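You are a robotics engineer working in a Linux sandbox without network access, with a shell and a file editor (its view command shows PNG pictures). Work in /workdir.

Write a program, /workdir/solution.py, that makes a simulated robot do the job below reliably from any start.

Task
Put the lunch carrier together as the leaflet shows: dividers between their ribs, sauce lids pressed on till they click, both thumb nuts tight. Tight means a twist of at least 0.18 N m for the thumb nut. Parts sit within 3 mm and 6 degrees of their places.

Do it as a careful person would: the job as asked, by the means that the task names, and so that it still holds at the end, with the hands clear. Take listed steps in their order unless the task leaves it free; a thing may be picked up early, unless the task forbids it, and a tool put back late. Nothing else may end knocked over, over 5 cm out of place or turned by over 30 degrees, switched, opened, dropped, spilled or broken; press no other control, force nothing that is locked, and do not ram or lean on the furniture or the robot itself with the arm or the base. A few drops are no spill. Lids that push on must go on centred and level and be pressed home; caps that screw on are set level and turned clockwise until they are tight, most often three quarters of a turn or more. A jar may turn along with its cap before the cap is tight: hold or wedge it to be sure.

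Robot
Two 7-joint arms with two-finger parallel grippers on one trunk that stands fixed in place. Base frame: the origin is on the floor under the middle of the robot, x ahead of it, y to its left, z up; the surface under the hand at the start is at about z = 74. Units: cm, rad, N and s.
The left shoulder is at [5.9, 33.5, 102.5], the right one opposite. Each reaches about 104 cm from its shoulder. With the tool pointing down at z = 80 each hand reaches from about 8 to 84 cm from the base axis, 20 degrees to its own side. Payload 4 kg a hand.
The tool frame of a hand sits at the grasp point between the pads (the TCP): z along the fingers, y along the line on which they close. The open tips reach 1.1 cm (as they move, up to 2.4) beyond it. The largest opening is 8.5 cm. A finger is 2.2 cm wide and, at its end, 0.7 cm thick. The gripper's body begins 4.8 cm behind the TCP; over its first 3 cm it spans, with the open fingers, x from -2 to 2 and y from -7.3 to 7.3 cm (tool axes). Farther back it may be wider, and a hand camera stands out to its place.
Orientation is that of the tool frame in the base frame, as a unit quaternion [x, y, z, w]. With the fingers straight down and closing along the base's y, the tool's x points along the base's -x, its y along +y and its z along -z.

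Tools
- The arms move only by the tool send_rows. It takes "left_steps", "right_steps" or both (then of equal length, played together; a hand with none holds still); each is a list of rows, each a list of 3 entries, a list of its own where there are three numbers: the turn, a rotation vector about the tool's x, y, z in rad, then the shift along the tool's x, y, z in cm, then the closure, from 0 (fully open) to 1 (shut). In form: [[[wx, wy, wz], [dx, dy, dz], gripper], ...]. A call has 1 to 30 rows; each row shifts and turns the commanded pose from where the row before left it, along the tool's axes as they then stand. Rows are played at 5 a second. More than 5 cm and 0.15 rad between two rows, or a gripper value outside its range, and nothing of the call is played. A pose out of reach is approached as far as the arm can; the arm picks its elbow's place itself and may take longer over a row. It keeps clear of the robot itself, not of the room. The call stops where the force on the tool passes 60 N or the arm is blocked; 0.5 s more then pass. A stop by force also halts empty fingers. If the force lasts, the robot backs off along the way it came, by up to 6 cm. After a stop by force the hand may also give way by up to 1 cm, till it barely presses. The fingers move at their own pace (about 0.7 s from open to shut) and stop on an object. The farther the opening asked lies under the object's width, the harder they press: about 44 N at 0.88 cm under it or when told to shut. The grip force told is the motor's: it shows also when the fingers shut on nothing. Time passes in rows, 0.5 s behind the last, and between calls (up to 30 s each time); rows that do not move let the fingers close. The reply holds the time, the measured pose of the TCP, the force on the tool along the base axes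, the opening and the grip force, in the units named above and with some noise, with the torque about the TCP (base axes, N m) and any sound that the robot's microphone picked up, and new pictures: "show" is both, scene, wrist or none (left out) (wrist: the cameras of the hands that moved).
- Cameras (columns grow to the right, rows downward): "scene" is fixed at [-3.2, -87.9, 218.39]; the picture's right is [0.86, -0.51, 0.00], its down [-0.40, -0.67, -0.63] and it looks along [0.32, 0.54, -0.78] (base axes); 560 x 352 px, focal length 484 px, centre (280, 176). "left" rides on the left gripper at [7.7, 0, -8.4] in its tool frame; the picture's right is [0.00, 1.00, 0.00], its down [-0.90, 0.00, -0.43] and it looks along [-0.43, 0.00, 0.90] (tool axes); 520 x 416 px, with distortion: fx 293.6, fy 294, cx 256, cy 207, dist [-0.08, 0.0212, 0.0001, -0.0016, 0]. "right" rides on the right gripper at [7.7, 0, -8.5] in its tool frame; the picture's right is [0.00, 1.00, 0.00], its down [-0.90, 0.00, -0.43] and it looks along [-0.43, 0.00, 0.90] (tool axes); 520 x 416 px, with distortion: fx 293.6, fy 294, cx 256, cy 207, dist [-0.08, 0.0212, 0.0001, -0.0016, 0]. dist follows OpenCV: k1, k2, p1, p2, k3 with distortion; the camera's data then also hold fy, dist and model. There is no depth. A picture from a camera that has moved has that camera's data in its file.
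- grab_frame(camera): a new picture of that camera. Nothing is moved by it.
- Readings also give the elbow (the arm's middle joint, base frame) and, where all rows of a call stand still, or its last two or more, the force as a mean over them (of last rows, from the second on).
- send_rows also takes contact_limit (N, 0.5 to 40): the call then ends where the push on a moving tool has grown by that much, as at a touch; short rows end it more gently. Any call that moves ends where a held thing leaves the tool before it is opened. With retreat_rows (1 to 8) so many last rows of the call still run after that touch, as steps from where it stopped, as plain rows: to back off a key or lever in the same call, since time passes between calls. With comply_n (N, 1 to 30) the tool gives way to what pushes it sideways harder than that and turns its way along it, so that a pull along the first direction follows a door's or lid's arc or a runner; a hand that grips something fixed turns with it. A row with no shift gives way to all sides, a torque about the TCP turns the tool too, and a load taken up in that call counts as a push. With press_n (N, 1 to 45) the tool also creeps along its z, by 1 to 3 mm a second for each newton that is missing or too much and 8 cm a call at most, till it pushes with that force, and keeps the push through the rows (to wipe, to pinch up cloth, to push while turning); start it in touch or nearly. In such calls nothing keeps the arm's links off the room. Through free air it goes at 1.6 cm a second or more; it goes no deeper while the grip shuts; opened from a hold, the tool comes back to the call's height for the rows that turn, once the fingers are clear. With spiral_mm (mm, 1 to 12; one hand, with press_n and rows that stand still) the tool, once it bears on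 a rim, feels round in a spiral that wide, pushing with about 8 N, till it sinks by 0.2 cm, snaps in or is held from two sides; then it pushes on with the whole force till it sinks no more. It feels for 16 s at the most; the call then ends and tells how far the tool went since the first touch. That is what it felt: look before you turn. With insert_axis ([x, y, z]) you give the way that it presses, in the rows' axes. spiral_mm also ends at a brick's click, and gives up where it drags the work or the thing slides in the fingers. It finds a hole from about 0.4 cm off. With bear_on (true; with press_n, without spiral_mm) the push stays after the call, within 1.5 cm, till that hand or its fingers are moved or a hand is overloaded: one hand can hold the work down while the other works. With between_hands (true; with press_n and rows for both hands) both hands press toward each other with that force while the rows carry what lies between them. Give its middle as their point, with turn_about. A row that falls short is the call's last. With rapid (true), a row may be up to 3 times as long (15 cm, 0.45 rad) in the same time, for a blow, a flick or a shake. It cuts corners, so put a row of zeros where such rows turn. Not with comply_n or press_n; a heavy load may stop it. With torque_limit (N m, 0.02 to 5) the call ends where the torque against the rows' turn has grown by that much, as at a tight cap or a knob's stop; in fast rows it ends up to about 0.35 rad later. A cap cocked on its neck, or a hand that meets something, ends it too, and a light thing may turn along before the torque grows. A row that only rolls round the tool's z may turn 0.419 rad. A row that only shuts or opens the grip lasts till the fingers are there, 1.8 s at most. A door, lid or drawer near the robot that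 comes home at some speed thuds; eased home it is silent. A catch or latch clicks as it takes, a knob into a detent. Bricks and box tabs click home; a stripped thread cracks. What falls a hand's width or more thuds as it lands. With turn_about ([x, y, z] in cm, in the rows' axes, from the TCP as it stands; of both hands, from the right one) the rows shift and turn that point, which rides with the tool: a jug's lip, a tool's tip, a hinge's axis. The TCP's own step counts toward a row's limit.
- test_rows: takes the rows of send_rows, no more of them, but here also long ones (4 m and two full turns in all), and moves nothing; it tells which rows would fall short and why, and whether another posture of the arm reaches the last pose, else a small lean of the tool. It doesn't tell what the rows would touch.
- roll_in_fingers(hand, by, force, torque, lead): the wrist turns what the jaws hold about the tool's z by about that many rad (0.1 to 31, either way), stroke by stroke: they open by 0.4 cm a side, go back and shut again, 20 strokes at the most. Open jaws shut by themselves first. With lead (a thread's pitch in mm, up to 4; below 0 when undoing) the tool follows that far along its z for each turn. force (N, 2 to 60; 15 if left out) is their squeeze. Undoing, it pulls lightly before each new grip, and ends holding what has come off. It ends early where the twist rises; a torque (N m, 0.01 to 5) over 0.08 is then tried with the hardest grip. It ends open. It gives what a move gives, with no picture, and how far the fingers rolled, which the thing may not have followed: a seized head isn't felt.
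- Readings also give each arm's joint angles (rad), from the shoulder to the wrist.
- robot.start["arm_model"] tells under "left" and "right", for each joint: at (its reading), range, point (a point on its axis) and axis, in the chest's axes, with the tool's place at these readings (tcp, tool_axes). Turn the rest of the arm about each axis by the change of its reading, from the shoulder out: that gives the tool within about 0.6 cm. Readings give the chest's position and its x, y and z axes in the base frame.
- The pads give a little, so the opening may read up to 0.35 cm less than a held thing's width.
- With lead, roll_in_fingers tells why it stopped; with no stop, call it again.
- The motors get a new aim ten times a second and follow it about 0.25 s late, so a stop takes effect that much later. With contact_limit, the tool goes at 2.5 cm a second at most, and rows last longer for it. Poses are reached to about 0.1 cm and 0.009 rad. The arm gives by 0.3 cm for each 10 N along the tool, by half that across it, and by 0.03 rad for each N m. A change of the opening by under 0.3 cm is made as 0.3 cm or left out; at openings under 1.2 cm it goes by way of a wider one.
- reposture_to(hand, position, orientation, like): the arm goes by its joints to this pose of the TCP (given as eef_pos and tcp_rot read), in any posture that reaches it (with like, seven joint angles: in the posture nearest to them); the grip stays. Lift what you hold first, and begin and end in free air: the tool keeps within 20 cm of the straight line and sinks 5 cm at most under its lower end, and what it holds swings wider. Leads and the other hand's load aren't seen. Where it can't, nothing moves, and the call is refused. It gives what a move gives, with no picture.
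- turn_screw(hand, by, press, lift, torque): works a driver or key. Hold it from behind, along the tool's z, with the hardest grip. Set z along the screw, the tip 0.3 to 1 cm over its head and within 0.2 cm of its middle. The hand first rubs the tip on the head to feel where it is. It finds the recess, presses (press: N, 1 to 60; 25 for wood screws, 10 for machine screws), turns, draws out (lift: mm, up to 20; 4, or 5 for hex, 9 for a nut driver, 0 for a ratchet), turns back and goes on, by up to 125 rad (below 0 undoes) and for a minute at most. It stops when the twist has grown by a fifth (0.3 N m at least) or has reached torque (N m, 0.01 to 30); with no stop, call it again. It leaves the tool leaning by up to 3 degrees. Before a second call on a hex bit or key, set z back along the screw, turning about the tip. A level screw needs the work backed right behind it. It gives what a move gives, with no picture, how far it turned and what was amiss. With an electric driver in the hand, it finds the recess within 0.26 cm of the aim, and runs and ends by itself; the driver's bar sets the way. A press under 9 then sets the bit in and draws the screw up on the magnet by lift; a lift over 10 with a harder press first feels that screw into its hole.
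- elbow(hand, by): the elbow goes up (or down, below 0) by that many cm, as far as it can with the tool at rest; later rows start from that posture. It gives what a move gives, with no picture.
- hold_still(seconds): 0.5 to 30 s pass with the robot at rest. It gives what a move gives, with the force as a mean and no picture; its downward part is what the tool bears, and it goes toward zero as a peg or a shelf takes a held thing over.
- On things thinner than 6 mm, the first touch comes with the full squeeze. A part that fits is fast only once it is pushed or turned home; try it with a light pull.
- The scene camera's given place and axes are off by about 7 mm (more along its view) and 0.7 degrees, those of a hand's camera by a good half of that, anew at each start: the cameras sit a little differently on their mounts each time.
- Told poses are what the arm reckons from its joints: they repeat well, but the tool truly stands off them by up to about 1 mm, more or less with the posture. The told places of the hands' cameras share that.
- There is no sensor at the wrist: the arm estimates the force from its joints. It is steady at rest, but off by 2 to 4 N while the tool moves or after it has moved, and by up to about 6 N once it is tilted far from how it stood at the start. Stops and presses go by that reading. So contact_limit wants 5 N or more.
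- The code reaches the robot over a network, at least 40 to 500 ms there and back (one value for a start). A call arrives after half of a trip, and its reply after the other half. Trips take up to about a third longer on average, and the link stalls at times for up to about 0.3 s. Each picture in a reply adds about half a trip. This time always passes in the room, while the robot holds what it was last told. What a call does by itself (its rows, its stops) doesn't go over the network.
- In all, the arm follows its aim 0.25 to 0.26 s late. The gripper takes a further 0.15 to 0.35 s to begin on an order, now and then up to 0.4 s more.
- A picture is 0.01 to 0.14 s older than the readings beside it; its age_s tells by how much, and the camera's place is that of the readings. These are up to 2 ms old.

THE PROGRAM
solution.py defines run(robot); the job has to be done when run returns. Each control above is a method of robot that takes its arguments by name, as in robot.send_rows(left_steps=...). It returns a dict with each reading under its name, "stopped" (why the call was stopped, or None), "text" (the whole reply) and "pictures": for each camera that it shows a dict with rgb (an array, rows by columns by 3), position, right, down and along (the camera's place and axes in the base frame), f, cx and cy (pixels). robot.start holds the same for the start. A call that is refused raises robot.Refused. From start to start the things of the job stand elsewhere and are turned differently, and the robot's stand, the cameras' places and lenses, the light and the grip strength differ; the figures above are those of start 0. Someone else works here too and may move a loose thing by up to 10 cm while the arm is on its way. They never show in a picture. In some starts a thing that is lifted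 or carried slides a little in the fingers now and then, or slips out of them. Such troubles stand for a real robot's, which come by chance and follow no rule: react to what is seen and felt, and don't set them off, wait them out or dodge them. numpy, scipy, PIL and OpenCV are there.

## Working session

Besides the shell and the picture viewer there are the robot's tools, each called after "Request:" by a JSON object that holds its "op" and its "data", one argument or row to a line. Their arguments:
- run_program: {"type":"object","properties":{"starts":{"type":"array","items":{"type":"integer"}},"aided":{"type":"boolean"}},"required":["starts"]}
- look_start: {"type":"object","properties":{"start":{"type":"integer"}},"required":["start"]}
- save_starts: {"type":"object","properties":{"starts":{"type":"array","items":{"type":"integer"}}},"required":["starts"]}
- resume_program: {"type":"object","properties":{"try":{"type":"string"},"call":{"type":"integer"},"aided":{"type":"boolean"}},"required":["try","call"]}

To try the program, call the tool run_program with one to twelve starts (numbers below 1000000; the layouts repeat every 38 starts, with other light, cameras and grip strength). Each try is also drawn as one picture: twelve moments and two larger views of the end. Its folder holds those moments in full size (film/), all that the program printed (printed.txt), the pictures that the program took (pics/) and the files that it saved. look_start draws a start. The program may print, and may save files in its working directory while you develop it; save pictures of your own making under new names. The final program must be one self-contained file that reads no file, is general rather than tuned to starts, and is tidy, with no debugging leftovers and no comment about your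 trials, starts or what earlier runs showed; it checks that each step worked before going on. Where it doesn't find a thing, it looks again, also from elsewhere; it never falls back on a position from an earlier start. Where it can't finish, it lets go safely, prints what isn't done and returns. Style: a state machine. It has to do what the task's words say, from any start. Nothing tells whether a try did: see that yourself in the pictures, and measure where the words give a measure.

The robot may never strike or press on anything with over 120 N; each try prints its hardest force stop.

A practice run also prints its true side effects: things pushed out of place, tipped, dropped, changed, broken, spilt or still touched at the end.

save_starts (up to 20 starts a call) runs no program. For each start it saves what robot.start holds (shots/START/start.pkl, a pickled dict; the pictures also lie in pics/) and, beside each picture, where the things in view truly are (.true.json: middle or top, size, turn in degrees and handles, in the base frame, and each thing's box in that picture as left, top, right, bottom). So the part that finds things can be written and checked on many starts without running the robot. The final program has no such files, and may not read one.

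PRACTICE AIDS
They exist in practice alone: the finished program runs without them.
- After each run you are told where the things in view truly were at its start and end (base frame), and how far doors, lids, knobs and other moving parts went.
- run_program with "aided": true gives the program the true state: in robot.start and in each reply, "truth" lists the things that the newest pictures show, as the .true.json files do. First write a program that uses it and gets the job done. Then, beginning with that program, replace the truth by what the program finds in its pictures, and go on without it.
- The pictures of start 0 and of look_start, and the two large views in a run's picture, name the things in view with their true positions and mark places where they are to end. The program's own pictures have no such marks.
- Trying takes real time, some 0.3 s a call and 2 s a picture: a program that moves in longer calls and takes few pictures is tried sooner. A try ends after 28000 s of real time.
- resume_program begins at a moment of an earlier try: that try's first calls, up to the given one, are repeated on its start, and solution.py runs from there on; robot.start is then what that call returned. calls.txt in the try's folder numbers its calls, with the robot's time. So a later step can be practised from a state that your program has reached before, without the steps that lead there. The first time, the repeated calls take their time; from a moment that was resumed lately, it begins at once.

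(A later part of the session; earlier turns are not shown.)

View /workdir/runs/034_start210/film.png

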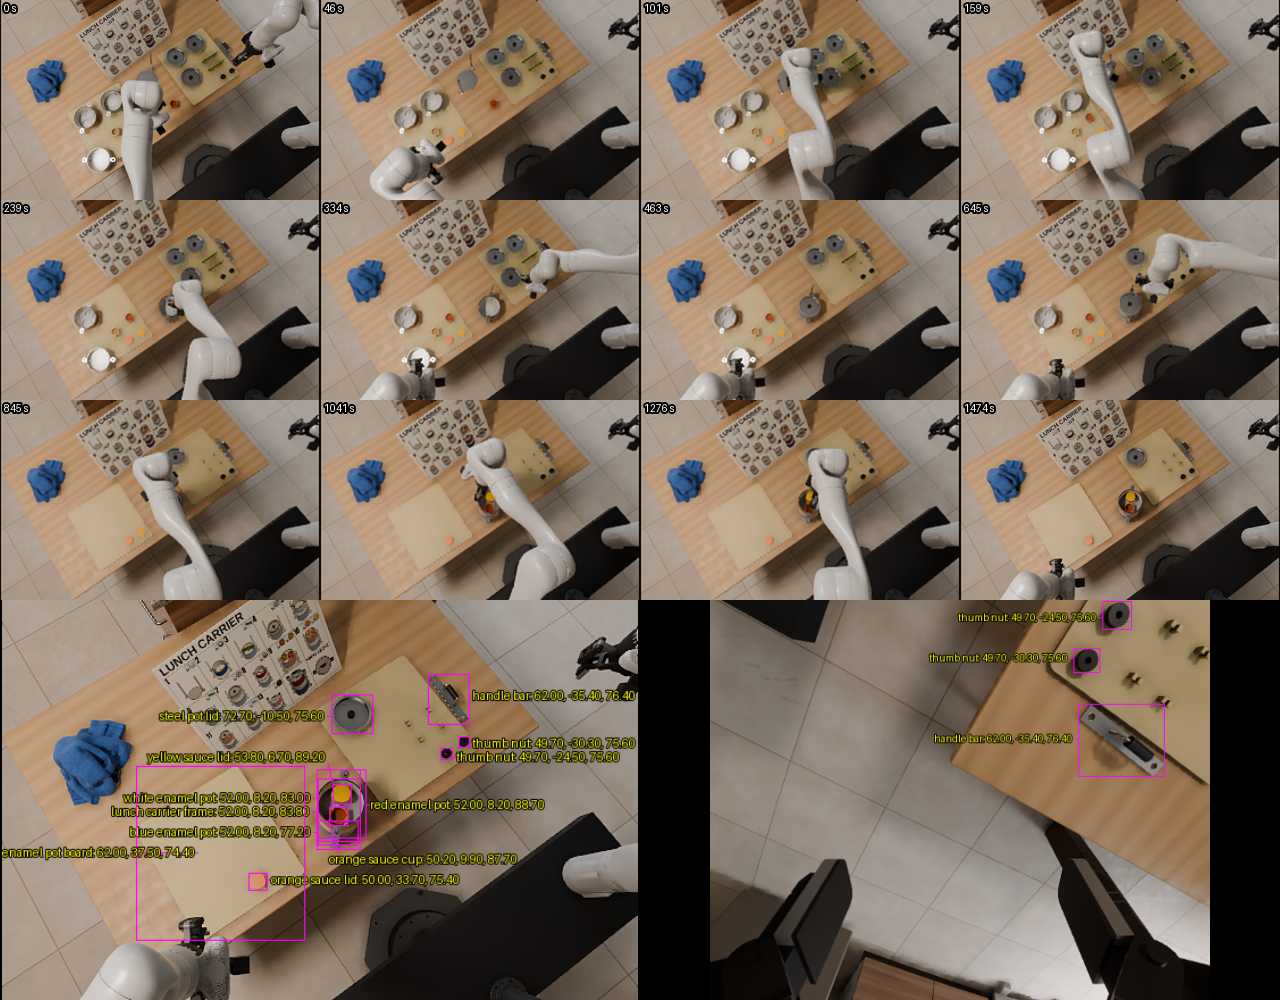

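```bash
cd /workdir && cat src/h_job.py
```

```text
# ---------------------------------------------------------------- the job

LEAFLET = [("pot", "blue"), ("divider", None), ("lid", None), ("pot", "white"), ("divider", None), ("lid", None),
           ("pot", "red"), ("cup", "yellow"), ("cup", "orange"), ("cap", "yellow"), ("cap", "orange"),
           ("lid", None), ("bar", None), ("nut", None), ("nut", None)]
TIER, LID_SINK, CAP_SINK, BAR_PLATE = 5.78, 1.34, 0.52, 0.37
SITE_YAWS = np.array([-45, -60, -75]) * DEG
OUTLOOKS = [(60, 35, 35, -3), (62, 29, 105, 3), (61, 31, 200, 12), (64, 24, 280, 3), (60, 9, 300, 0)]
MEETING, CEILING = (48.0, 0.0, 104.0), 110.0
PITCH, FREE_THREAD, SLACK = 0.125, 0.63, 0.06
TIGHT, CAGE = 0.2, 3.1
PATIENCE = 12


class Job:
    """The state machine.  Each state is a method that returns the next state, or None at the end."""

    def __init__(self, robot):
        self.robot, self.scene = robot, Scene()
        self.arms = [Arm(robot, name) for name in HANDS]
        self.done, self.task, self.site = [], None, None
        self.setbacks, self.attempts, self.rounds, self.tight = 0, 0, 0, False

    def run(self, state):
        while state:
            log("STATE", state.__name__, self.task and self.task.part, max(arm.reply["time_s"] for arm in self.arms))  #dbg
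            checkpoint(self, state.__name__)  #dbg
            try:
                state = state()
            except (Setback, self.robot.Refused) as setback:
                self.setbacks += 1
                print(f"Setback with the {self.task.part if self.task else 'carrier'}: {setback}")
                log("SETBACK", setback)  #dbg
                state = None if state == self.give_up else self.recover if self.setbacks < PATIENCE else self.give_up

    # ------------------------------------------------------------ helpers

    @property
    def frame(self):
        return self.scene.of("frame")[0]

    def latest(self, kind, colour=None):
        return [part for part in self.done if part.kind == kind and colour in (None, part.colour)][-1]

    def seats(self, kind, colour):
        """The seats of the next part, as the leaflet shows it."""
        count = sum(part.kind == kind for part in self.done)
        if kind == "pot":
            z = FRAME_FLOOR + count * TIER
            return [Seat(self.frame, level(z=z), ROD_TOP - z - EAR_TOP + 0.2)]
        pot, top = self.latest("pot"), FRAME_FLOOR + 3 * TIER
        if kind == "divider":
            # Deep between the rods, the camera's strut passes a rod only if the divider leans a little.
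            leaning = [pose(UP * (RIB_TOP - 0.2), rot(X * roll * DEG)) @ level(z=-1.4) for roll in (-4.5, 4.5)]
            return [Seat(pot, level(z=POT_FLOOR), RIB_TOP - POT_FLOOR),
                    *(Seat(pot, T, 1.6, cost=3.0, loose=True) for T in leaning)]
        if kind == "lid":
            return [Seat(pot, level(z=POT_TOP - LID_SINK), 1.4)]
        if kind == "cup":
            return [Seat(pot, level(RING_X * (2 * count - 1), 0, POT_FLOOR), 0.5)]
        if kind == "cap":
            return [Seat(self.latest("cup", colour), level(z=CUP_TOP - CAP_SINK), 0.6)]
        if kind == "bar":
            return [Seat(self.frame, level(z=top), ROD_TOP - top + 0.1)]
        z = top + BAR_PLATE + SLACK
        return [Seat(self.frame, level(ROD_X * (2 * count - 1), 0, z), ROD_TOP - z, swing=SWING)]

    def spare_seats(self, part, arm):
        """Flat places clear of the other things and near the arm, the best first."""
        others = [other for other in self.scene.parts if other is not part]
        balls = np.vstack([apply(other.T, other.shape.balls[::4])[:, :2] for other in others])
        spots, size = [], part.shape.box[1, 0]
        for T, flat in self.scene.flat_spots(part.shape, [0] if part.kind in ROUND else np.arange(4) * 45 * DEG):
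            foot = apply(T, part.shape.balls[::6])[:, None, :2]
            room = min(np.linalg.norm(foot - balls, axis=2).min(), np.linalg.norm(T[:2, 3] - balls, axis=1).min(),
                       apart(T, self.site) - 9 - size)
            if room > 1.5 and all(apart(T, other.T) > other.shape.box[1, 1] for other in others):
                reach = np.linalg.norm(T[:2, 3] - arm.shoulder[:2])
                spots.append((0.3 * max(reach, 58) + 0.05 * apart(T, part.T) - min(room, 5) - min(flat - size, 2), T))
        spots.sort(key=lambda spot: spot[0])
        chosen = []
        for _, T in spots:
            if len(chosen) < 12 and all(apart(T, other.goal) > 4 for other in chosen):
                chosen.append(Seat(None, T, BOARD + 0.6))
        return chosen

    def choose_site(self):
        """A flat place for the carrier with little in the way, where each arm reaches its middle and one rod."""
        def cost(spot):
            T, flat = spot
            shoulders = np.array([arm.shoulder for arm in self.arms])
            middle, rods = (np.linalg.norm((apply(T, np.outer((-x, x), X)) - shoulders)[:, :2], axis=1).max()
                            for x in (0, ROD_X))
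            crowd = sum(1.5 + (part.kind != "cup") * 8 for part in self.in_the_way(T))
            return max(middle, 62) + 2 * max(rods, 66.3) - 0.5 * min(flat, 11) - 4 * yaw_of(T) + crowd
        spots = list(self.scene.flat_spots(self.frame.shape, SITE_YAWS))
        return min(spots, key=cost)[0] if spots else self.frame.T

    def in_the_way(self, site):
        return [part for part in self.scene.parts if part is not self.frame and apart(part.T, site) < 16
                and box_distance(apply(inv(site), apply(part.T, part.shape.balls)), *self.frame.shape.box).min() < 0.8]

    def travel(self, arm, target, floor=TABLE + 7.5):
        """Takes the empty hand to the target, with the other arm out of the way."""
        for other in self.arms:
            if other is not arm and not other.is_at(other.parking):
                other.move(*way(other, self.scene.obstacles(), other.tool, other.parking, None, TABLE + 7.5))
        arm.move(*way(arm, self.scene.obstacles(), arm.tool, target, None, floor))

    def look_holding(self, task):
        """A picture with the part in the hand, from which its place between the fingers is renewed."""
        arm, part = task.arm, task.part
        view = arm.look()
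        if not arm.holding:
            raise Setback("it is not in the fingers")
        part.T = view.tool @ task.held
        others = self.scene.near(part.T, part)
        if task.grip is GRIPS["divider"]:
            held = find_held_divider(view, task.gripped, others)
        else:
            held = find_held(view, part.kind, task.gripped, others)
        if held is None:
            raise Setback("it has moved in the fingers")
        log("  held", part, (held - task.held)[:3, 3], rotvec(held @ inv(task.held)) / DEG, arm.gap)  #dbg
        if np.abs(apply(held, part.shape.box) - apply(task.gripped, part.shape.box)).max() > 0.25:
            task.gripped = held
        part.T, task.held = view.tool @ held, held
        view.load = [(part.shape, part.T)]
        return view

    def fit_base(self, base, views, reach, *without):
        """Renews the pose of a built part, and with it that of the whole carrier.  True if it is seen."""
        # A cup, and the rods' tips over the bar, are too small to be found without the part round them.
        spread = 1.0
        for guide in [part for part in self.done if (base.kind, part.kind) in (("cup", "pot"), ("frame", "bar"))][-1:]:
            if not self.fit_base(guide, views, reach, *without):
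                return False
            reach, spread = (0.15, 0.1) if guide.kind == "bar" else (min(reach, 0.4), 1.0)
        before = base.T
        fit = self.scene.refit(base, views, reach, (spread, 0.15, 0.006, 0.1 * spread), *without)
        if fit.support() <= SEEN or any(map(fit.lacks, RODS)):
            log("  rods", [fit.support(rod) for rod in RODS])  #dbg
            base.T = before
            return False
        if base.kind != "cup":
            self.scene.carry_along(before, base.T, base)
        return True

    def look_round(self, arm, centre, radius, height, task=None):
        """Pictures of a place from several sides."""
        views = []
        for turn in (60, 150, 240):
            yaw = arm.azimuth(tool_pose(centre, 0)) + arm.side * turn * DEG
            tool = arm.drawn_in(tool_pose((*(centre - radius * heading(yaw))[:2], height), yaw))
            obstacles = self.scene.obstacles(*([task.part] if task else []))
            if arm.reaches(tool) and obstacles.clearance(tool, FULL_GAP, task and task.load) > 1.2:
                if task:
                    arm.move(*way(arm, obstacles, arm.tool, tool, task.load, TABLE + 7.5))
                else:
                    self.travel(arm, tool)
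                views.append(self.look_holding(task) if task else arm.look())
        return views

    def look_over(self, part, height):
        """Pictures of a part from several sides, by the nearer hand."""
        arm = min(self.arms, key=lambda arm: np.linalg.norm(part.T[:2, 3] - arm.shoulder[:2]))
        arm.asked = FULL_GAP
        return self.look_round(arm, part.T[:3, 3], 3, height)

    def back_out(self, arm, height):
        arm.move(arm.drawn_in(raised(arm.tool, np.clip(CEILING - arm.tool[2, 3], 0, height))), pace=2)

    def sits(self, part, seat):
        """True if a part of the carrier is at the seat, as far as the pictures can tell."""
        error = inv(seat.goal) @ part.T
        offset = apply(error, part.shape.box.mean(0)) - part.shape.box.mean(0)
        offset[0] *= part.kind != "divider"  # the ribs hide its ends, and the pot's wall leaves it no room that way
        turned = 0 if part.kind in ROUND else abs(wrap(yaw_of(error), math.pi))
        log("  rel", offset, "tilt", tilt_of(error) / DEG, "yaw", turned / DEG)  #dbg
        if seat.base is None:
            flat = tilt_of(error) < 1.5 * DEG
            return part is self.frame and flat and np.linalg.norm(offset) < 1.5 and turned < 10 * DEG
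        home = part.pressed or part.kind != "cap"
        return home and np.linalg.norm(offset) < 0.4 and max(tilt_of(error), turned) < 6 * DEG

    def accept(self, part, seat):
        if part.kind in ROUND:
            part.T = level(*part.T[:3, 3], yaw_of(seat.goal))
        part.built, self.setbacks, self.attempts = True, 0, 0
        if seat.base:
            self.done.append(part)

    def is_seated(self, part, views):
        """True if the pictures show the sought part at or close to its seat.  If it sits well, it is accepted."""
        for seat in self.task.seats[:1]:
            if apart(part.T, seat.goal) < 8:
                fit = polish(views, part.shape, seat.goal, self.scene.near(seat.goal, part))
                log("  at seat?", desc(fit.T), fit.support())  #dbg
                if fit.support() > (SEEN if part.kind == "nut" else FOUND):
                    part.T, part.lost = fit.T, False
                    if self.sits(part, seat):
                        self.accept(part, seat)
        return not part.lost

    def roles(self):
        """The hand and the nut that hold the carrier in this round, and the hand and the nut that turn."""
        pairs = list(zip(self.arms, sorted(self.scene.of("nut"), key=lambda nut: -nut.T[1, 3])))
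        return pairs[::-1] if self.rounds % 2 else pairs

    def free_hands(self):
        """Opens the hands that are at the nuts and lifts them off, the upright one first."""
        for arm in sorted(self.arms, key=lambda arm: arm.tool[2, 2]):
            if apart(arm.tool, self.frame.T) < 10 and arm.tool[2, 3] < TABLE + ROD_TOP + 5:
                arm.grip(GRIPS["nut"].opening)
                self.back_out(arm, 6)

    @staticmethod
    def bears_twist(arm, idle):
        """Turns a held nut on in small steps.  True once it has borne more than the twist that is asked for.

        The torque reading shifts whenever the arm moves, so a twist counts by what it drops as the fingers open.
        A nut that forces the fingers apart, from its flats to its corners, has borne as much.
        """
        narrowest, surplus = arm.gap, 0.0
        for _ in range(20):
            arm.send(arm.roll(0.06, 0.06) + arm.rest(2))
            narrowest, loaded = min(narrowest, arm.gap), arm.torque[2]
            log("  twist", loaded - idle, arm.heard)  #dbg
            if arm.gap > narrowest + 0.13:
                return True
            if loaded - idle > TIGHT:
                arm.grip(GRIPS["nut"].release)
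                idle = arm.torque[2]
                surplus += max(loaded - idle - TIGHT, 0.0)
                log("  drop", loaded - idle)  #dbg
                if surplus > 0.12:
                    return True
                arm.grip(0.0)
        return False

    # ------------------------------------------------------------ states

    def survey(self):
        """Looks over the table, tunes the cameras and finds all parts."""
        scene, views = self.scene, {arm: [] for arm in self.arms}
        for arm in self.arms:
            arm.grip(FULL_GAP)
            arm.move(arm.drawn_in(raised(arm.tool, max(0.0, 106 - arm.tool[2, 3]))))
            arm.unwind(arm.parking)
        for forward, outward in ((0, 0), (-8, 10), (5, -8)):
            for arm in self.arms:
                for x, y, yaw, lean in OUTLOOKS:
                    place = (x + forward, 10 + (y + outward) * arm.side, TABLE + 27)
                    tool = arm.drawn_in(tool_pose(place, arm.side * yaw * DEG, lean * DEG))
                    if arm.reaches(tool):
                        arm.move(tool)
                        views[arm].append(arm.look())
                arm.move(arm.parking)
            fingers = {arm: finger_view(views[arm]) for arm in self.arms}
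            for arm in self.arms:
                calibrate_on_fingers(fingers[arm])
            for kinds, least in ((LARGE, 0.25), (STOCK, FOUND)):
                scene.take_stock(sum(views.values(), []), kinds, least)
                for arm in self.arms:
                    calibrate_on_parts(fingers[arm], views[arm], [(part.shape, part.T) for part in scene.parts])
                    log("mount", arm.camera.mount[:3, 3] - MOUNT[:3, 3], rotvec(arm.camera.mount @ inv(MOUNT)) / DEG)  #dbg
            if not scene.missing():
                scene.settle_stock()
                self.site = self.choose_site()
                log("site", desc(self.site), [f"{p} {desc(p.T)}" for p in scene.parts])  #dbg
                return self.choose
        print("Not found:", ", ".join(scene.missing()))
        return self.give_up

    def choose(self):
        """Decides which part is to be moved next, by which arm and how."""
        scene, frame, self.task = self.scene, self.frame, None
        self.attempts += 1
        if self.attempts > 3 * PATIENCE:
            return self.give_up
        if len(self.done) == len(LEAFLET):
            return self.finish if self.tight else self.steady
        if frame.built:
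            kind, colour = LEAFLET[len(self.done)]
            parts = [part for part in scene.of(kind) if part.colour == colour and not part.built]
< truncated lines 288-403 >
        if not self.fit_base(base, views, 0.8, part):
            views += self.look_round(arm, self.frame.T[:3, 3], 5, target[2, 3] + 3, task)
            if not (scene.locate_carrier(views, part) and self.fit_base(base, views, 0.8, part)):
                raise Setback("the carrier is not to be seen")
            return self.carry
        target = task.tool_at(entry + 0.8)
        near = raised(target, 3.0 * task.seat.loose)
        arm.move(*way(arm, scene.obstacles(part), arm.tool, near, task.load, TABLE), pace=2.5)
        if task.seat.loose and not arm.feel(target, 12, 1.0):
            raise Setback("the hand met a rod")
        views.append(self.look_holding(task))
        if not self.fit_base(base, views, 0.3, part):
            raise Setback("the carrier has moved")
        return self.lower

    def hand_over(self):
        """Passes a divider that is held by its edges to the other hand, which takes it by its faces."""
        task, scene, grip = self.task, self.scene, GRIPS["divider"]
        giver, part, grasp = task.arm, task.part, next(grip.grasps())[0]
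        taker = next(arm for arm in self.arms if arm is not giver)
        offer = moved(tool_pose(MEETING, math.pi), turn=-X * giver.side * 45 * DEG)
        taker.grip(3.0)
        if not taker.is_at(taker.parking):
            taker.move(taker.tool @ level(z=-7), taker.parking)
        giver.move(*way(giver, scene.obstacles(part), giver.tool, offer, task.load, TABLE + 4))
        self.look_holding(task)
        upright = max(part.T, part.T @ flip(X), key=lambda T: T[2, 2])
        taker.move(upright @ level(z=8) @ grasp, upright @ level(z=3) @ grasp)
        if not taker.feel(upright @ grasp, 10):
            raise Setback("the other hand met something")
        taker.grip(grip.squeeze)
        log("  taken", taker.gap, taker.force, giver.gap)  #dbg
        if not taker.holding:
            raise Setback("the other hand did not close on it")
        part.T, task.grip, task.seats, task.arm = upright, grip, self.seats("divider", None), taker
        task.gripped = task.held = inv(grasp)
        giver.grip(SIDE_GRIPS["divider"].release)
        giver.move(giver.tool @ level(z=-7), giver.parking)
        return self.carry

    def lower(self):
        """Feels the held part down onto its seat."""
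        task = self.task
        arm, seat = task.arm, task.seat
        if seat.base is None:
            arm.feel(task.tool_at(-0.8), 6)
            log("  set down", task.height(), arm.force)  #dbg
            return self.release
        proud = 0.7 if task.part.kind == "cap" else 0.28
        if arm.settle(task.tool_at(seat.entry + 0.3)):
            log("  settled", (arm.tool - task.tool_at(0))[:3, 3], rotvec(arm.tool @ inv(task.tool_at(0))) / DEG, arm.force)  #dbg
            if seat.swing:
                return self.screw
            if arm.feel(task.tool_at(max(seat.entry - 1.0, 0.3)), 6, 0.4):
                if seat.base is self.frame and tilt_of(self.look_holding(task).tool @ task.held) > 4 * DEG:
                    raise Setback("it has caught on a rod and turned in the fingers")
                home = task.tool_at(0 if seat.loose else -0.3)
                if not arm.feel(home, 7, 0.6) and task.height() > proud:
                    arm.feel(home, 12)
        log("  seated", (arm.tool - task.tool_at(0))[:3, 3], arm.force)  #dbg
        if task.height() > proud:  # it may be home all the same, if it has slid in the fingers
            self.look_holding(task)
        if task.height() > proud:
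            raise Setback("it does not go in")
        return self.release

    def screw(self):
        """Sets the nut on its rod and runs it down to just above the bar, which one nut alone would tip."""
        task = self.task
        arm = task.arm
        for shift in (np.zeros(3), *ring(0.15, 0.0, 6)):
            if shift.any():
                arm.settle(moved(task.tool_at(task.height() + 0.4), shift))
            arm.feel(moved(task.tool_at(0.1), shift), 5, 0.3)
            log("  on rod", task.height(), arm.force)  #dbg
            if task.height() < task.seat.entry - 0.35:
                break
        if not 0.2 < task.height() < task.seat.entry - 0.35:
            raise Setback("it does not go on")
        strokes = round(FREE_THREAD / PITCH * math.pi / SWING)
        rows = arm.roll(SWING, 0.25)
        for stroke in range(strokes, 0, -1):
            rows += arm.regrip(task.grip.release, -2 * SWING, PITCH * SWING / math.pi)
            rows += arm.roll(SWING * min(stroke, 2), 0.25)
        if not arm.send(rows):
            raise Setback("it jams")
        log("  run down", strokes, task.height(), arm.force)  #dbg
        return self.release

    def steady(self):
        """Looks where the nuts are, from over the one that is to be turned."""
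        scene, bar, (arm, nut) = self.scene, self.latest("bar"), self.roles()[1]
        over, views = arm.drawn_in(raised(over_nut(arm, scene.obstacles(nut), nut), 6)), []
        arm.asked = FULL_GAP
        for tool in (vantage(scene, arm, bar, over), over):
            self.travel(arm, tool)
            views.append(arm.look())
        if not self.fit_base(bar, views, 1.2):
            scene.locate_carrier(views)
            raise Setback("the carrier has moved")
        for nut in scene.of("nut"):
            x = math.copysign(ROD_X, apply(inv(bar.T), nut.T[:3, 3])[0])
            nut.T[:2, 3] = apply(bar.T, x * X)[:2]
        return self.take_hold

    def take_hold(self):
        """Brings one hand to hold the carrier by a nut, and then the other hand to the other nut.

        A nut that is tight already is only fenced in by the fingers, as a squeeze could turn it back.
        """
        scene, grip = self.scene, GRIPS["nut"]
        (helper, held), (arm, nut) = self.roles()
        turning = over_nut(arm, scene.obstacles(nut), nut)
        sweep = [moved(turning, UP * z, UP * share * SWING) for z in (0, 3, 6) for share in (-1, -0.5, 0, 0.5, 1)]
        other_hand = Obstacles([], scene.back).with_hand([arm.tool, *sweep], grip.release)
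        hold = brace(helper, scene.obstacles(held), other_hand, held)
        for hand, still, tool in ((helper, arm, hold), (arm, helper, turning)):
            hand.grip(grip.opening)
            obstacles = scene.obstacles().with_hand([still.tool], still.gap)
            hand.move(*way(hand, obstacles, hand.tool, raised(tool, 2.2), None, TABLE + 7.5), pace=3)
            if not hand.feel(tool, 8) and np.linalg.norm((hand.tool - tool)[:3, 3]) > 0.35:
                raise Setback("the fingers met something")
            if hand is helper:
                helper.grip(0.0 if self.rounds < 2 else CAGE)
                log("  holds", hand.name, hand.gap, hand.force)  #dbg
                if not grip.width - 0.35 < helper.gap < CAGE + 0.2:
                    raise Setback("the fingers did not close on the nut")
        return self.tighten

    def tighten(self):
        """Turns the nut stroke by stroke till it resists, and then tries it.

        The nuts take turns till one of them is found to have stayed tight.
        """
        (arm, _), grip = self.roles()[1], GRIPS["nut"]
        wound, strokes, resists = math.pi / 2 - SWING, 0, self.rounds >= 2
        arm.send(arm.roll(wound, 0.33) + arm.rest())
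        arm.pinch()  # centres the hand across the line on which it does so before each stroke
        while strokes < 14:
            arm.asked = grip.release
            arm.send(arm.rest() + arm.roll(-SWING - wound - 0.1, 0.33) + arm.roll(0.1, 0.1) + arm.rest(2))
            start, idle = arm.tool, arm.torque[2]
            arm.pinch()
            width = arm.gap
            if abs(width - grip.width) > 0.35:
                raise Setback("the fingers did not close on the nut")
            if not resists:
                stopped = not arm.send(arm.roll(2 * SWING, 0.1), torque_limit=min(0.012 * arm.squeeze, 0.35))
                resists, strokes = stopped or arm.gap > width + 0.04, strokes + 1
            elif self.bears_twist(arm, idle):
                self.rounds, self.setbacks = self.rounds + 1, 0
                self.tight = self.rounds >= (5 if strokes else 3)
                return self.finish if self.tight else self.take_hold
            else:
                resists = False
            wound = rotvec(inv(start) @ arm.tool)[2] - SWING
            log("  stroke", (wound + SWING) / DEG, idle, arm.torque, arm.force, arm.gap, arm.heard, resists)  #dbg
        raise Setback("the nut does not come tight")

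    def release(self):
        """Lets go and draws the fingers off."""
        task = self.task
        arm, part = task.arm, task.part
        part.T = arm.tool @ task.held
        arm.grip(task.grip.release)
        arm.move(arm.drawn_in(lifted(part.T, 5.5) @ inv(task.held)), pace=2)
        task.held = None
        if task.seat.loose or task.seat.swing:
            part.T = task.seats[0].goal
        return self.press if part.kind == "cap" and task.seat.base else self.check

    def press(self):
        """Presses a sauce lid with the shut fingers, harder and harder till it clicks."""
        arm, part = self.task.arm, self.task.part
        top = apply(self.task.seats[0].goal, UP * (part.shape.box[1, 2] + tip_reach(0)))
        tool = tool_pose(top, arm.attitude(arm.tool)[1])
        if not arm.reaches(raised(tool, 3)):
            tool = pose(top, arm.tool[:3, :3])
        arm.asked = 0.0
        arm.move(raised(tool, 3.5), pace=2)
        arm.settle(raised(tool, 1.2), 0.08)
        arm.feel(raised(tool, -0.5), 6)
        log("  touch", (arm.tool - tool)[:3, 3], arm.force)  #dbg
        for force in (14, 22, 32, 40):
            arm.send(arm.rest(6), press_n=force)
            log("  press", force, (arm.tool - tool)[:3, 3], arm.force, arm.heard)  #dbg
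            if "snap" in arm.heard:
                break
        else:
            print(f"No click was heard from the {part} under {force} N.")
        self.back_out(arm, 5)
        part.T, part.pressed = self.task.seats[0].goal, True
        return self.check

    def check(self):
        """Looks whether the part sits where it belongs."""
        task, scene = self.task, self.scene
        arm, part, seat = task.arm, task.part, task.seats[0]
        if part.kind == "nut" and part.fallen and seat.base is None:
            return self.examine
        if scene.obstacles().clearance(arm.tool, FULL_GAP) > 0.3:
            arm.grip(FULL_GAP)
        views = [arm.look()]
        part.built = seat.base is not None
        target = vantage(scene, arm, part, arm.tool)
        self.travel(arm, target)
        arm.grip(FULL_GAP)
        views.append(arm.look())
        part.built = False
        fit = scene.refit(part, views, 0.6, (0.5, 0.5, 0.05, 0.1))
        if fit.support() < (SEEN if part.kind == "nut" else CLEAR):
            raise Setback("it is not where it was put")
        base = self.latest("bar") if part.kind == "nut" and seat.base else seat.base
        if seat.base is self.frame and not (self.fit_base(base, views, 0.5) or scene.locate_carrier(views)):
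            raise Setback("the carrier is not to be seen")
        if self.sits(part, seat):
            self.accept(part, seat)
        elif seat.base:
            raise Setback("it does not sit in its place")
        return self.choose

    def recover(self):
        """After a setback: tries again with the part still held, or else frees the hand and looks for it."""
        task = self.task
        if self.site is None:
            return self.survey
        if task is None:
            self.free_hands()
            return self.choose
        arm, part = task.arm, task.part
        if arm is None:
            return self.search
        arm.send(arm.rest(3))
        if task.held is not None and arm.holding:
            task.misses += 1
            lift = task.seat.entry + 1.5 - task.height() if task.seat and task.seat.base else 1.5
            self.back_out(arm, min(max(lift, 1.5), 16) if apart(part.T, self.frame.T) < 9 else 1.5)
            if part is not self.frame and task.misses > (3 if task.seats[0].base else 1):
                spares = [seat for seat in self.spare_seats(part, arm) if apart(seat.goal, task.seats[0].goal) > 6]
                task.seats, task.seat, task.misses = spares or task.seats, None, 0
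            return self.carry
        if task.held is not None:
            part.T, part.fallen, task.held = arm.tool @ task.held, True, None
        elif arm.asked < task.grip.release:
            arm.grip(task.grip.opening)
        self.back_out(arm, 5)
        return self.search

    def search(self):
        """Looks all round where the part last was, and then farther afield."""
        scene, part = self.scene, self.task.part
        last, part.lost = raised(part.T, TABLE - part.T[2, 3]), True
        for shift in ((0, 0), (0, 15), (0, -15), (12, 0), (-12, 0)):
            part.T = moved(last, (*shift, 0))
            views = self.look_over(part, TABLE + 26)
            if not views:
                continue
            if self.frame.built and apart(part.T, self.frame.T) < 12 and not self.fit_base(self.frame, views, 0.8):
                scene.locate_carrier(views)
            if self.is_seated(part, views) or scene.locate(part, views, 14, True):
                scene.review(views, part)
                return self.examine if part.kind == "nut" and not part.built else self.choose
        part.T = last
        print(f"The {part} is not to be found.")
        return self.give_up

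    def examine(self):
        """Makes out from close by how a nut lies that has been lost."""
        part = self.task.part
        views = [view for height in (16, 8) for view in self.look_over(part, part.middle[2] + height)]
        part.T = find_fallen_nut(views, part.T, self.scene.near(part.T, part))
        show(views, part.shape, part.T, self.scene.near(part.T, part))  #dbg
        return self.choose

    def park(self):
        for arm in self.arms:
            obstacles = self.scene.obstacles()
            arm.move(*way(arm, obstacles, arm.tool, arm.parking, None, TABLE + 7.5))

    def finish(self):
        self.free_hands()
        self.park()
        print("The lunch carrier is put together.")

    def give_up(self):
        """Sets down what is held, clears the hands and tells what is left."""
        left = [f"{colour} {kind}" if colour else kind for kind, colour in LEAFLET[len(self.done):]]
        print("Not done:", ", ".join(left + ["tightening the nuts"] * (not self.tight)) or "clearing the hands")
        task = self.task
        if task and task.held is not None and task.arm.holding:
            task.arm.feel(raised(task.arm.tool, -25))
            task.arm.grip(task.grip.release)
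            self.back_out(task.arm, 6)
        elif not left:
            self.free_hands()
        self.park()


def run(robot):
    job = Job(robot)
    job.run(job.survey)
```

```bash
cd /workdir && sed -n 280,410p src/h_job.py
```

```text
        self.attempts += 1
        if self.attempts > 3 * PATIENCE:
            return self.give_up
        if len(self.done) == len(LEAFLET):
            return self.finish if self.tight else self.steady
        if frame.built:
            kind, colour = LEAFLET[len(self.done)]
            parts = [part for part in scene.of(kind) if part.colour == colour and not part.built]
            parts, seats = [part for part in parts if part.fallen] or parts, self.seats(kind, colour)
        elif self.in_the_way(self.site):
            parts, seats = self.in_the_way(self.site)[:1], []
        else:
            parts, seats = [frame], [Seat(None, self.site, BOARD + 0.6)]
        tasks = [Task(scene, self.arms, part, seats) for part in parts if seats and not tipped(part.T)]
        if not any(task.arm for task in tasks):
            tasks = [self.relay(part, seats) for part in parts]
        tasks = [task for task in tasks if task] or [Task(scene, [], parts[0], seats)]
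        self.task = task = min(tasks, key=lambda task: task.cost)
        if task.arm is None:
            raise Setback("there is no way to take it to its place")
        log("== ", task.part, task.arm.name, task.cost, desc(task.grasp @ pose(matrix=DOWN)), "to", desc(task.seats[0].goal))  #dbg
        return self.fetch

    def relay(self, part, seats):
        """A task that puts the part on a free place, from which it can be taken on to the seats."""
        if part.kind == "divider" and tipped(part.T):
            ends = []
            for T in (part.T, part.T @ flip(UP)):
                part.T = T
                ends.append((Task(self.scene, self.arms, part, [Seat(None, T, 2.0)]), T))
            task, part.T = min(ends, key=lambda end: end[0].cost)
            return task
        for arm in sorted(self.arms, key=lambda arm: np.linalg.norm(self.site[:2, 3] - arm.shoulder[:2])):
            legs = [(spare, seats) for spare in self.spare_seats(part, arm)]
            if grip_for(part) is UPTURNED_GRIP:
                legs = [(side, [spare]) for spare, _ in legs for side in side_seats(arm, spare)]
            for stop, onward in legs:
                task, lying = Task(self.scene, self.arms, part, [stop]), part.T
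                part.T = stop.goal
                feasible = task.arm and (not onward or Task(self.scene, [arm], part, onward).arm)
                part.T = lying
                if feasible:
                    return task
        return None

    def fetch(self):
        """Goes to the part and makes sure of where it lies."""
        arm, part = self.task.arm, self.task.part
        planned, tool = part.T, part.T @ self.task.grasp
        arm.asked = FULL_GAP
        over = arm.drawn_in(raised(tool, 6 if part.kind == "frame" else 8))
        self.travel(arm, vantage(self.scene, arm, part, raised(over, 2)))
        views = [arm.look()]
        self.scene.review(views, part)
        if self.scene.refit(part, views, 1.0, (1, 0.3, 0.03, 0.1)).support() > SEEN:
            self.travel(arm, over)
            views.append(arm.look())
            fit = self.scene.refit(part, views, 0.6, (1, 0.3, 0.05, 0.1))
            if fit.support() > CLEAR and Fit(views[1:], part.shape, part.T, (0.1, 0.1, 0.01, 0.01)).support() > SEEN:
                part.T = level(*part.T[:3, 3], yaw_of(part.T))
                flat = self.scene.refit(part, views, 0.3, (0.3, 0.2, 1e-4, 0.05))
                if tipped(fit.T) or (tilt_of(fit.T) > 3.5 * DEG and flat.support() < 0.85 * fit.support()):
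                    part.T = fit.T
                same = apart(part.T, planned) < 1 and np.linalg.norm(rotvec(part.T @ inv(planned))) < 7 * DEG
                return self.grasp if same else self.choose
        part.lost = True
        if self.scene.locate(part, views[-1:], 12, False):
            return self.choose
        raise Setback("it is not where it was")

    def grasp(self):
        """Takes hold of the part and lifts it clear."""
        task = self.task
        arm, part, tool = task.arm, task.part, task.part.T @ task.grasp
        before = lifted(part.T, min(3.5, part.shape.box[1, 2] + 0.8)) @ task.grasp
        if part.kind == "frame":
            before = raised(tool, 4.6)
        arm.asked = task.grip.opening
        arm.move(before, pace=2.5)
        arm.settle(before, 0.1)
        view, others = arm.look(), self.scene.near(part.T, part)
        fit = Fit([view], part.shape, part.T, (0.15, 0.1, 0.02, 0.02), others)
        log("  last look", (fit.T - part.T)[:3, 3], fit.support(), len(fit.trust))  #dbg
        if len(fit.trust) > 20 and fit.support() < (0.12 if self.setbacks else 0.25):
            raise Setback("it has been moved")
        if not arm.feel(tool, 8, 0.8) and np.linalg.norm((arm.tool - tool)[:3, 3]) > 0.35:
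            part.blocked.append(tool)
            raise Setback("the fingers met something")
        arm.grip(task.grip.squeeze)
        log("  at grasp", (arm.tool - tool)[:3, 3], "gap", arm.gap, arm.squeeze)  #dbg
        if not arm.holding or abs(arm.gap - task.grip.width) > 0.5:
            part.blocked.append(tool)
            raise Setback("the fingers did not close on it")
        task.held = inv(arm.tool) @ part.T
        task.held[1, 3] = inv(task.grasp)[1, 3]
        task.gripped, arm.heard = task.held, ""
        self.back_out(arm, 2.3 if part.kind == "frame" else 3.5)
        self.look_holding(task)
        return self.carry

    def carry(self):
        """Brings the held part right over its seat."""
        task, scene = self.task, self.scene
        arm, part = task.arm, task.part
        if task.grip is SIDE_GRIPS["divider"]:
            return self.hand_over
        end = best_end(arm, scene.obstacles(part), part.kind, task.seats, inv(task.held), task.grip.release,
                       arm.tool, least=-0.1)
        if end is None:
            task.misses = PATIENCE
            raise Setback("it cannot be seated as it is held")
        _, task.seat, task.turn = end
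        base, entry = task.seat.base, task.seat.entry
        if base is None:
            floor = TABLE + (2.2 if part.kind == "frame" else 4)
            arm.move(*way(arm, scene.obstacles(part), arm.tool, task.tool_at(entry + 0.8), task.load, floor), pace=3)
            if not task.misses:  # a part that cannot be made out in the fingers is felt down all the same
                self.look_holding(task)
            return self.lower
        target = vantage(scene, arm, base, task.tool_at(entry + 0.8), task)
        arm.move(*low_way(scene, arm, part, target, task.load))
        views = [self.look_holding(task)]
        if task.misses > 1:
            views += self.look_round(arm, self.frame.T[:3, 3], 5, target[2, 3] + 3, task)
        if not self.fit_base(base, views, 0.8, part):
            views += self.look_round(arm, self.frame.T[:3, 3], 5, target[2, 3] + 3, task)
            if not (scene.locate_carrier(views, part) and self.fit_base(base, views, 0.8, part)):
                raise Setback("the carrier is not to be seen")
            return self.carry
        target = task.tool_at(entry + 0.8)
        near = raised(target, 3.0 * task.seat.loose)
```

```bash
cd /workdir && wc -l runs/034_start210/calls.txt && sed -n 325,385p runs/034_start210/calls.txt | cut -c1-260
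```

```text
473 runs/034_start210/calls.txt
325 749.9 s send_rows
326 756.6 s send_rows
327 757.9 s send_rows
328 760.6 s send_rows
329 761.7 s send_rows
330 764.3 s send_rows
331 765.4 s send_rows
332 768.3 s send_rows
333 770.2 s send_rows
334 772.2 s send_rows
335 773.4 s send_rows
336 782.6 s send_rows
337 783.7 s send_rows
338 787.7 s send_rows
339 788.9 s send_rows
340 790.4 s send_rows
341 791.5 s send_rows
342 792.6 s send_rows
343 793.8 s send_rows
344 795.0 s send_rows
345 796.2 s send_rows
346 797.8 s send_rows
347 799.3 s send_rows
348 801.0 s send_rows
349 803.1 s send_rows
350 805.7 s send_rows
351 806.8 s send_rows
352 810.2 s send_rows
353 811.5 s send_rows
354 812.7 s send_rows
355 819.8 s send_rows
356 820.9 s send_rows
357 823.7 s send_rows
358 824.8 s send_rows
359 827.1 s send_rows
360 828.3 s send_rows
361 829.4 s send_rows
362 832.4 s send_rows
363 834.1 s send_rows
364 836.0 s send_rows
365 837.2 s send_rows
366 844.9 s send_rows
367 846.0 s send_rows
368 850.0 s send_rows
369 851.1 s send_rows
370 852.8 s send_rows
371 853.9 s send_rows
372 855.2 s send_rows
373 857.0 s send_rows
374 858.1 s send_rows
375 860.3 s send_rows
376 862.4 s send_rows
377 864.5 s send_rows
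378 865.6 s send_rows
379 869.1 s send_rows
380 870.4 s send_rows
381 871.6 s send_rows
382 878.5 s send_rows
383 879.6 s send_rows
384 882.8 s send_rows
385 883.9 s send_rows
```

```bash
cd /workdir && cat src/f_arm.py | head -260
```

```text
# ---------------------------------------------------------------- the hand's bulk

DOWN = np.diag([-1.0, 1.0, -1.0])
FULL_GAP = 8.5


def tool_pose(position, yaw, lean=0.0):
    """A tool pointing down, its camera toward the robot at yaw 0.  A lean raises the camera."""
    return pose(position, rot(UP * yaw) @ DOWN @ rot(Y * lean))


def hand_boxes(gap):
    """Lower and upper corners of boxes in the tool frame that enclose one half (y > 0) of the hand."""
    tip, half = tip_reach(gap), gap / 2
    spans = np.array([
        (-1.1, 1.1, half, half + 0.7, tip - 3.75, tip),
        (-0.8, 0.8, half, half + 1.35, tip - 3.75, tip - 0.6),
        (-1.4, 1.4, half, half + 2.5, tip - 5.4, tip - 3.4),
        (-2.0, 2.0, half, half + 3.2, -4.8, tip - 4.9),
        (-2.0, 2.0, -1.0, max(6.4, half + 3.1), -9.0, -4.6),
        (-3.2, 3.2, -1.0, 4.3, -10.0, -7.4),
        (6.3, 9.6, -1.0, 1.2, -11.7, -8.55),
        (5.8, 6.6, -1.0, 0.5, -13.0, -10.4),
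        (4.8, 5.8, -1.0, 0.5, -13.0, -10.7),
        (3.4, 4.8, -1.0, 0.5, -13.0, -11.15),
        (-5.35, -3.4, -1.0, 1.6, -12.1, -8.3),
        (3.5, 6.9, -1.0, 4.5, -16.5, -14.15)])
    return spans[:, 0::2], spans[:, 1::2]


def box_distance(points, low, high):
    beyond = np.maximum(low - points, points - high)
    return np.linalg.norm(np.maximum(beyond, 0), axis=-1) + np.minimum(beyond.max(-1), 0)


def box_corners(low, high):
    """The corners of the hand's boxes on both of its sides, as an array of corners by boxes."""
    corners = np.array([np.where(pick, high, low) for pick in np.ndindex(2, 2, 2)])
    return np.vstack([corners, corners * (1, -1, 1)])


class Obstacles:
    """The parts as clouds of small balls, the table, and the leaflet that leans behind them."""

    def __init__(self, items, back):
        self.balls = np.vstack([apply(T, shape.balls) for shape, T in items] + [np.zeros((0, 3))])
        self.radii = np.hstack([shape.radii for shape, _ in items] + [np.zeros(0)])
        self.back = back

    def with_hand(self, tools, gap):
        """Adds the other hand in each of these poses."""
        corners = box_corners(*hand_boxes(gap)).reshape(-1, 3)
        points = np.vstack([corners, np.outer(np.arange(-35, -10, 2.5), UP)])
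        radii = np.where(np.arange(len(points)) < len(corners), 0.3, 4.7)
        self.balls = np.vstack([self.balls, *(apply(tool, points) for tool in tools)])
        self.radii = np.hstack([self.radii, *(radii for _ in tools)])
        return self

    def clearance(self, tool, gap, load=None):
        """The least distance of the hand, and of a (shape, pose in the hand) load, from anything."""
        low, high = hand_boxes(gap)
        x, _, z = apply(tool, box_corners(low, high)).T
        over_table = z.min(1) - TABLE - np.where(np.arange(len(z)) < 2, -1.0, BOARD)
        least = min((self.back + 0.35 * (z - TABLE) - x).min(), over_table.min())
        near = np.linalg.norm(self.balls[:, :2] - tool[:2, 3], axis=1) < 22
        if near.any():
            local, radii = apply(inv(tool), self.balls[near]), self.radii[near]
            folded = np.column_stack([local[:, 0], np.abs(local[:, 1]), local[:, 2]])
            radial = np.linalg.norm(local[:, :2], axis=1)
            distance = box_distance(folded[:, None], low, high).min(1)
            for radius, z in ((3.6, -10.0), (4.7, -14.2)):
                distance = np.minimum(distance, np.maximum(radial - radius, local[:, 2] - z))
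            if load:
                distance = np.minimum(distance, box_distance(apply(inv(load[1]), local), *load[0].box))
            least = min(least, (distance - radii).min())
        return float(least)


# ---------------------------------------------------------------- moving an arm

class Setback(Exception):
    """A step did not go as it should."""


class Arm:
    """One arm: its latest readings, where it can go, and straight moves made of rows."""
    STRETCH, WRIST = 73.0, 31.0

    def __init__(self, robot, name):
        self.robot, self.name, self.side = robot, name, 1 if name == "left" else -1
        chest = pose(robot.start["chest position"], np.transpose(robot.start["chest axes"]))
        self.shoulder = apply(chest, (5.9, 33.5 * self.side, 0.0))
        self.camera = Camera(robot.start["pictures"][name])
        self.parking = tool_pose((40, 46 * self.side, 106), self.side * 60 * DEG)
        self.asked, self.heard = FULL_GAP, ""
        self.read(robot.start)

    def read(self, reply):
        self.reply, self.stopped = reply, reply.get("stopped")
        turn = Rotation.from_quat(reply[self.name + "_tcp_rot"]).as_matrix()
        self.tool = pose(reply[self.name + "_eef_pos"], turn)
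        self.gap = max(0.0, reply[self.name + "_finger_gap"])
        self.squeeze = reply[self.name + "_grasp_force"]
        self.force = np.array(reply[self.name + "_wrist_force"])
        self.torque = np.array(reply[self.name + "_ft_torque"])
        self.heard += str(reply.get("heard") or "")

    def span(self, T):
        """From the shoulder to the wrist."""
        return T[:3, 3] - self.WRIST * T[:3, 2] - self.shoulder

    def azimuth(self, T):
        span = self.span(T)
        return math.atan2(span[1], span[0])

    def attitude(self, T):
        """The tool's swing away from straight down, and its yaw as the last joint counts it."""
        axis = np.cross(-UP, T[:3, 2])
        swing = unit(axis) * math.atan2(np.linalg.norm(axis), -T[2, 2])
        middle = self.azimuth(T) + self.side * 165 * DEG
        return swing, middle + wrap(yaw_of(rot(-swing) @ T[:3, :3] @ DOWN) - middle)

    def wrist_bend(self, T):
        """The angle between the forearm and the tool, with the elbow up."""
        span = self.span(T)
        length = np.linalg.norm(span)
        elbow = math.acos(np.clip((length ** 2 + 31.4 ** 2 - 42.1 ** 2) / (2 * 31.4 * length), -1, 1))
        rise = math.asin(span[2] / length) - 0.8 * elbow
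        return math.acos((heading(self.azimuth(T)) * math.cos(rise) + UP * math.sin(rise)) @ T[:3, 2])

    def reaches(self, T, spare=0.0):
        wound = self.side * (self.attitude(T)[1] - self.azimuth(T))
        return 30 < np.linalg.norm(self.span(T)) < self.STRETCH - spare and 8 * DEG < wound < 320 * DEG \
            and self.wrist_bend(T) < 112 * DEG

    def drawn_in(self, T):
        """T, brought toward the shoulder at the same height if it lies too far out for the arm or the wrist."""
        span, inward = self.span(T), -heading(self.azimuth(T))
        excess = np.linalg.norm(span[:2]) - math.sqrt(max((self.STRETCH - 0.3) ** 2 - span[2] ** 2, 400))
        poses = (moved(T, inward * (max(excess, 0.0) + more)) for more in range(20))
        return next((P for P in poses if self.wrist_bend(P) < 117 * DEG), moved(T, inward * max(excess, 0.0)))

    def between(self, A, B, shares):
        """Poses on the way from A to B that keep the last joint inside its range."""
        (swing_a, yaw_a), (swing_b, yaw_b) = self.attitude(A), self.attitude(B)
        return [pose(A[:3, 3] + s * (B - A)[:3, 3],
                     rot(swing_a + s * (swing_b - swing_a)) @ rot(UP * (yaw_a + s * (yaw_b - yaw_a))) @ DOWN)
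                for s in shares]

    def effort(self, A, B, shift, turn):
        """How many steps of the given size lead from A to B."""
        (swing_a, yaw_a), (swing_b, yaw_b) = self.attitude(A), self.attitude(B)
        angle = math.hypot(np.linalg.norm(swing_b - swing_a), yaw_b - yaw_a)
        return max(np.linalg.norm((B - A)[:3, 3]) / shift, angle / turn)

    def rows(self, targets, pace):
        """Rows from the present pose through the targets, easing in and out of each."""
        rows, start = [], self.tool
        for target in targets:
            effort = self.effort(start, target, pace, 0.125)
            steps = np.ones(max(1, math.ceil(effort)))
            if effort * pace > 3:
                steps = np.hstack([0.25, 0.6, steps[1:], 0.6, 0.25])
            poses = [start] + self.between(start, target, np.cumsum(steps) / steps.sum())
            for A, B in zip(poses, poses[1:]):
                step = inv(A) @ B
                rows.append([rotvec(step).tolist(), step[:3, 3].tolist(), self.closure])
            start = target
        return rows

    def rest(self, count=1):
        return [[[0.0] * 3, [0.0] * 3, self.closure]] * count

    def roll(self, angle, step):
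        """Rows that turn the tool about its own axis."""
        count = max(1, math.ceil(abs(angle) / step))
        return [[[0.0, 0.0, angle / count], [0.0] * 3, self.closure]] * count

    def regrip(self, opening, angle, advance=0.0):
        """Rows that open the fingers, turn and advance the tool along its own axis and shut them again."""
        self.asked = opening
        rows = self.rest() + self.roll(angle, 0.33) + [[[0.0] * 3, [0.0, 0.0, advance], self.closure]]
        self.asked = 0.0
        return rows + self.rest()

    def send(self, rows, show=None, **options):
        """Plays the rows.  True if nothing stopped them."""
        for first in range(0, len(rows), 30):
            if show and first + 30 >= len(rows):
                options["show"] = show
            self.read(self.robot.send_rows(**{self.name + "_steps": rows[first:first + 30]}, **options))
            if "left the tool" in (self.stopped or ""):
                raise Setback("it slipped out of the fingers")
            if self.stopped:
                break
        return not self.stopped

    def is_at(self, T):
        return np.linalg.norm((self.tool - T)[:3, 3]) < 0.8 and np.linalg.norm(rotvec(inv(self.tool) @ T)) < 0.06

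    def move(self, *targets, pace=4.5):
        """A move through free air."""
        for _ in range(2):
            if not self.send(self.rows(targets, pace)):
                raise Setback(f"the {self.name} hand met something on its way")
            if self.is_at(targets[-1]):
                return
            log("  short", (self.tool - targets[-1])[:3, 3], self.reply["text"][:300])  #dbg
            targets = targets[-1:]
            if np.linalg.norm((self.tool - targets[0])[:3, 3]) > 3:
                break
        raise Setback(f"the {self.name} arm fell short")

    def feel(self, target, limit=7, pace=0.5):
        """A slow move that ends at a touch.  True if it got through."""
        for _ in range(4):
            before = self.tool
            if self.send(self.rows([target], pace), contact_limit=limit):
                return True
            if np.linalg.norm((self.tool - before)[:3, 3]) < 0.2:
                break
        return False

    def settle(self, target, tolerance=0.04):
        """Goes to the target and corrects what friction in the joints leaves over.  False at a touch."""
        for _ in range(5):
            error = (self.tool - target)[:3, 3]
            if math.hypot(*error[:2]) < tolerance and abs(error[2]) < 0.15 \
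                    and np.linalg.norm(rotvec(inv(self.tool) @ target)) < 0.006:
                break
            if not self.feel(moved(target, 0.25 * error * (np.linalg.norm(error) < 0.3)), 10):
                return False
        return True

    def unwind(self, T):
        """Goes to T in the plain posture: elbow up, and the last joint as `attitude` counts it."""
        wound = self.side * (self.attitude(T)[1] - self.azimuth(T))
        like = [-self.side * self.azimuth(T) - 0.1, 0.3, -0.4, 1.6, 0.1, 1.3, math.pi - wound]
        try:
            self.read(self.robot.reposture_to(hand=self.name, position=T[:3, 3].tolist(), like=like,
                                              orientation=Rotation.from_matrix(T[:3, :3]).as_quat().tolist()))
        except self.robot.Refused as refusal:  #dbg
            log("REFUSED", refusal)  #dbg
        except self.robot.Refused:
            pass
        self.move(T)

    @property
    def closure(self):
        return float(np.clip(1 - self.asked / FULL_GAP, 0, 1))

    def grip(self, gap):
        self.asked = gap
        self.send(self.rest(2))

    def pinch(self):
        """Shuts the fingers on something that is fixed, and gives way to where they draw the hand."""
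        before = self.tool
```

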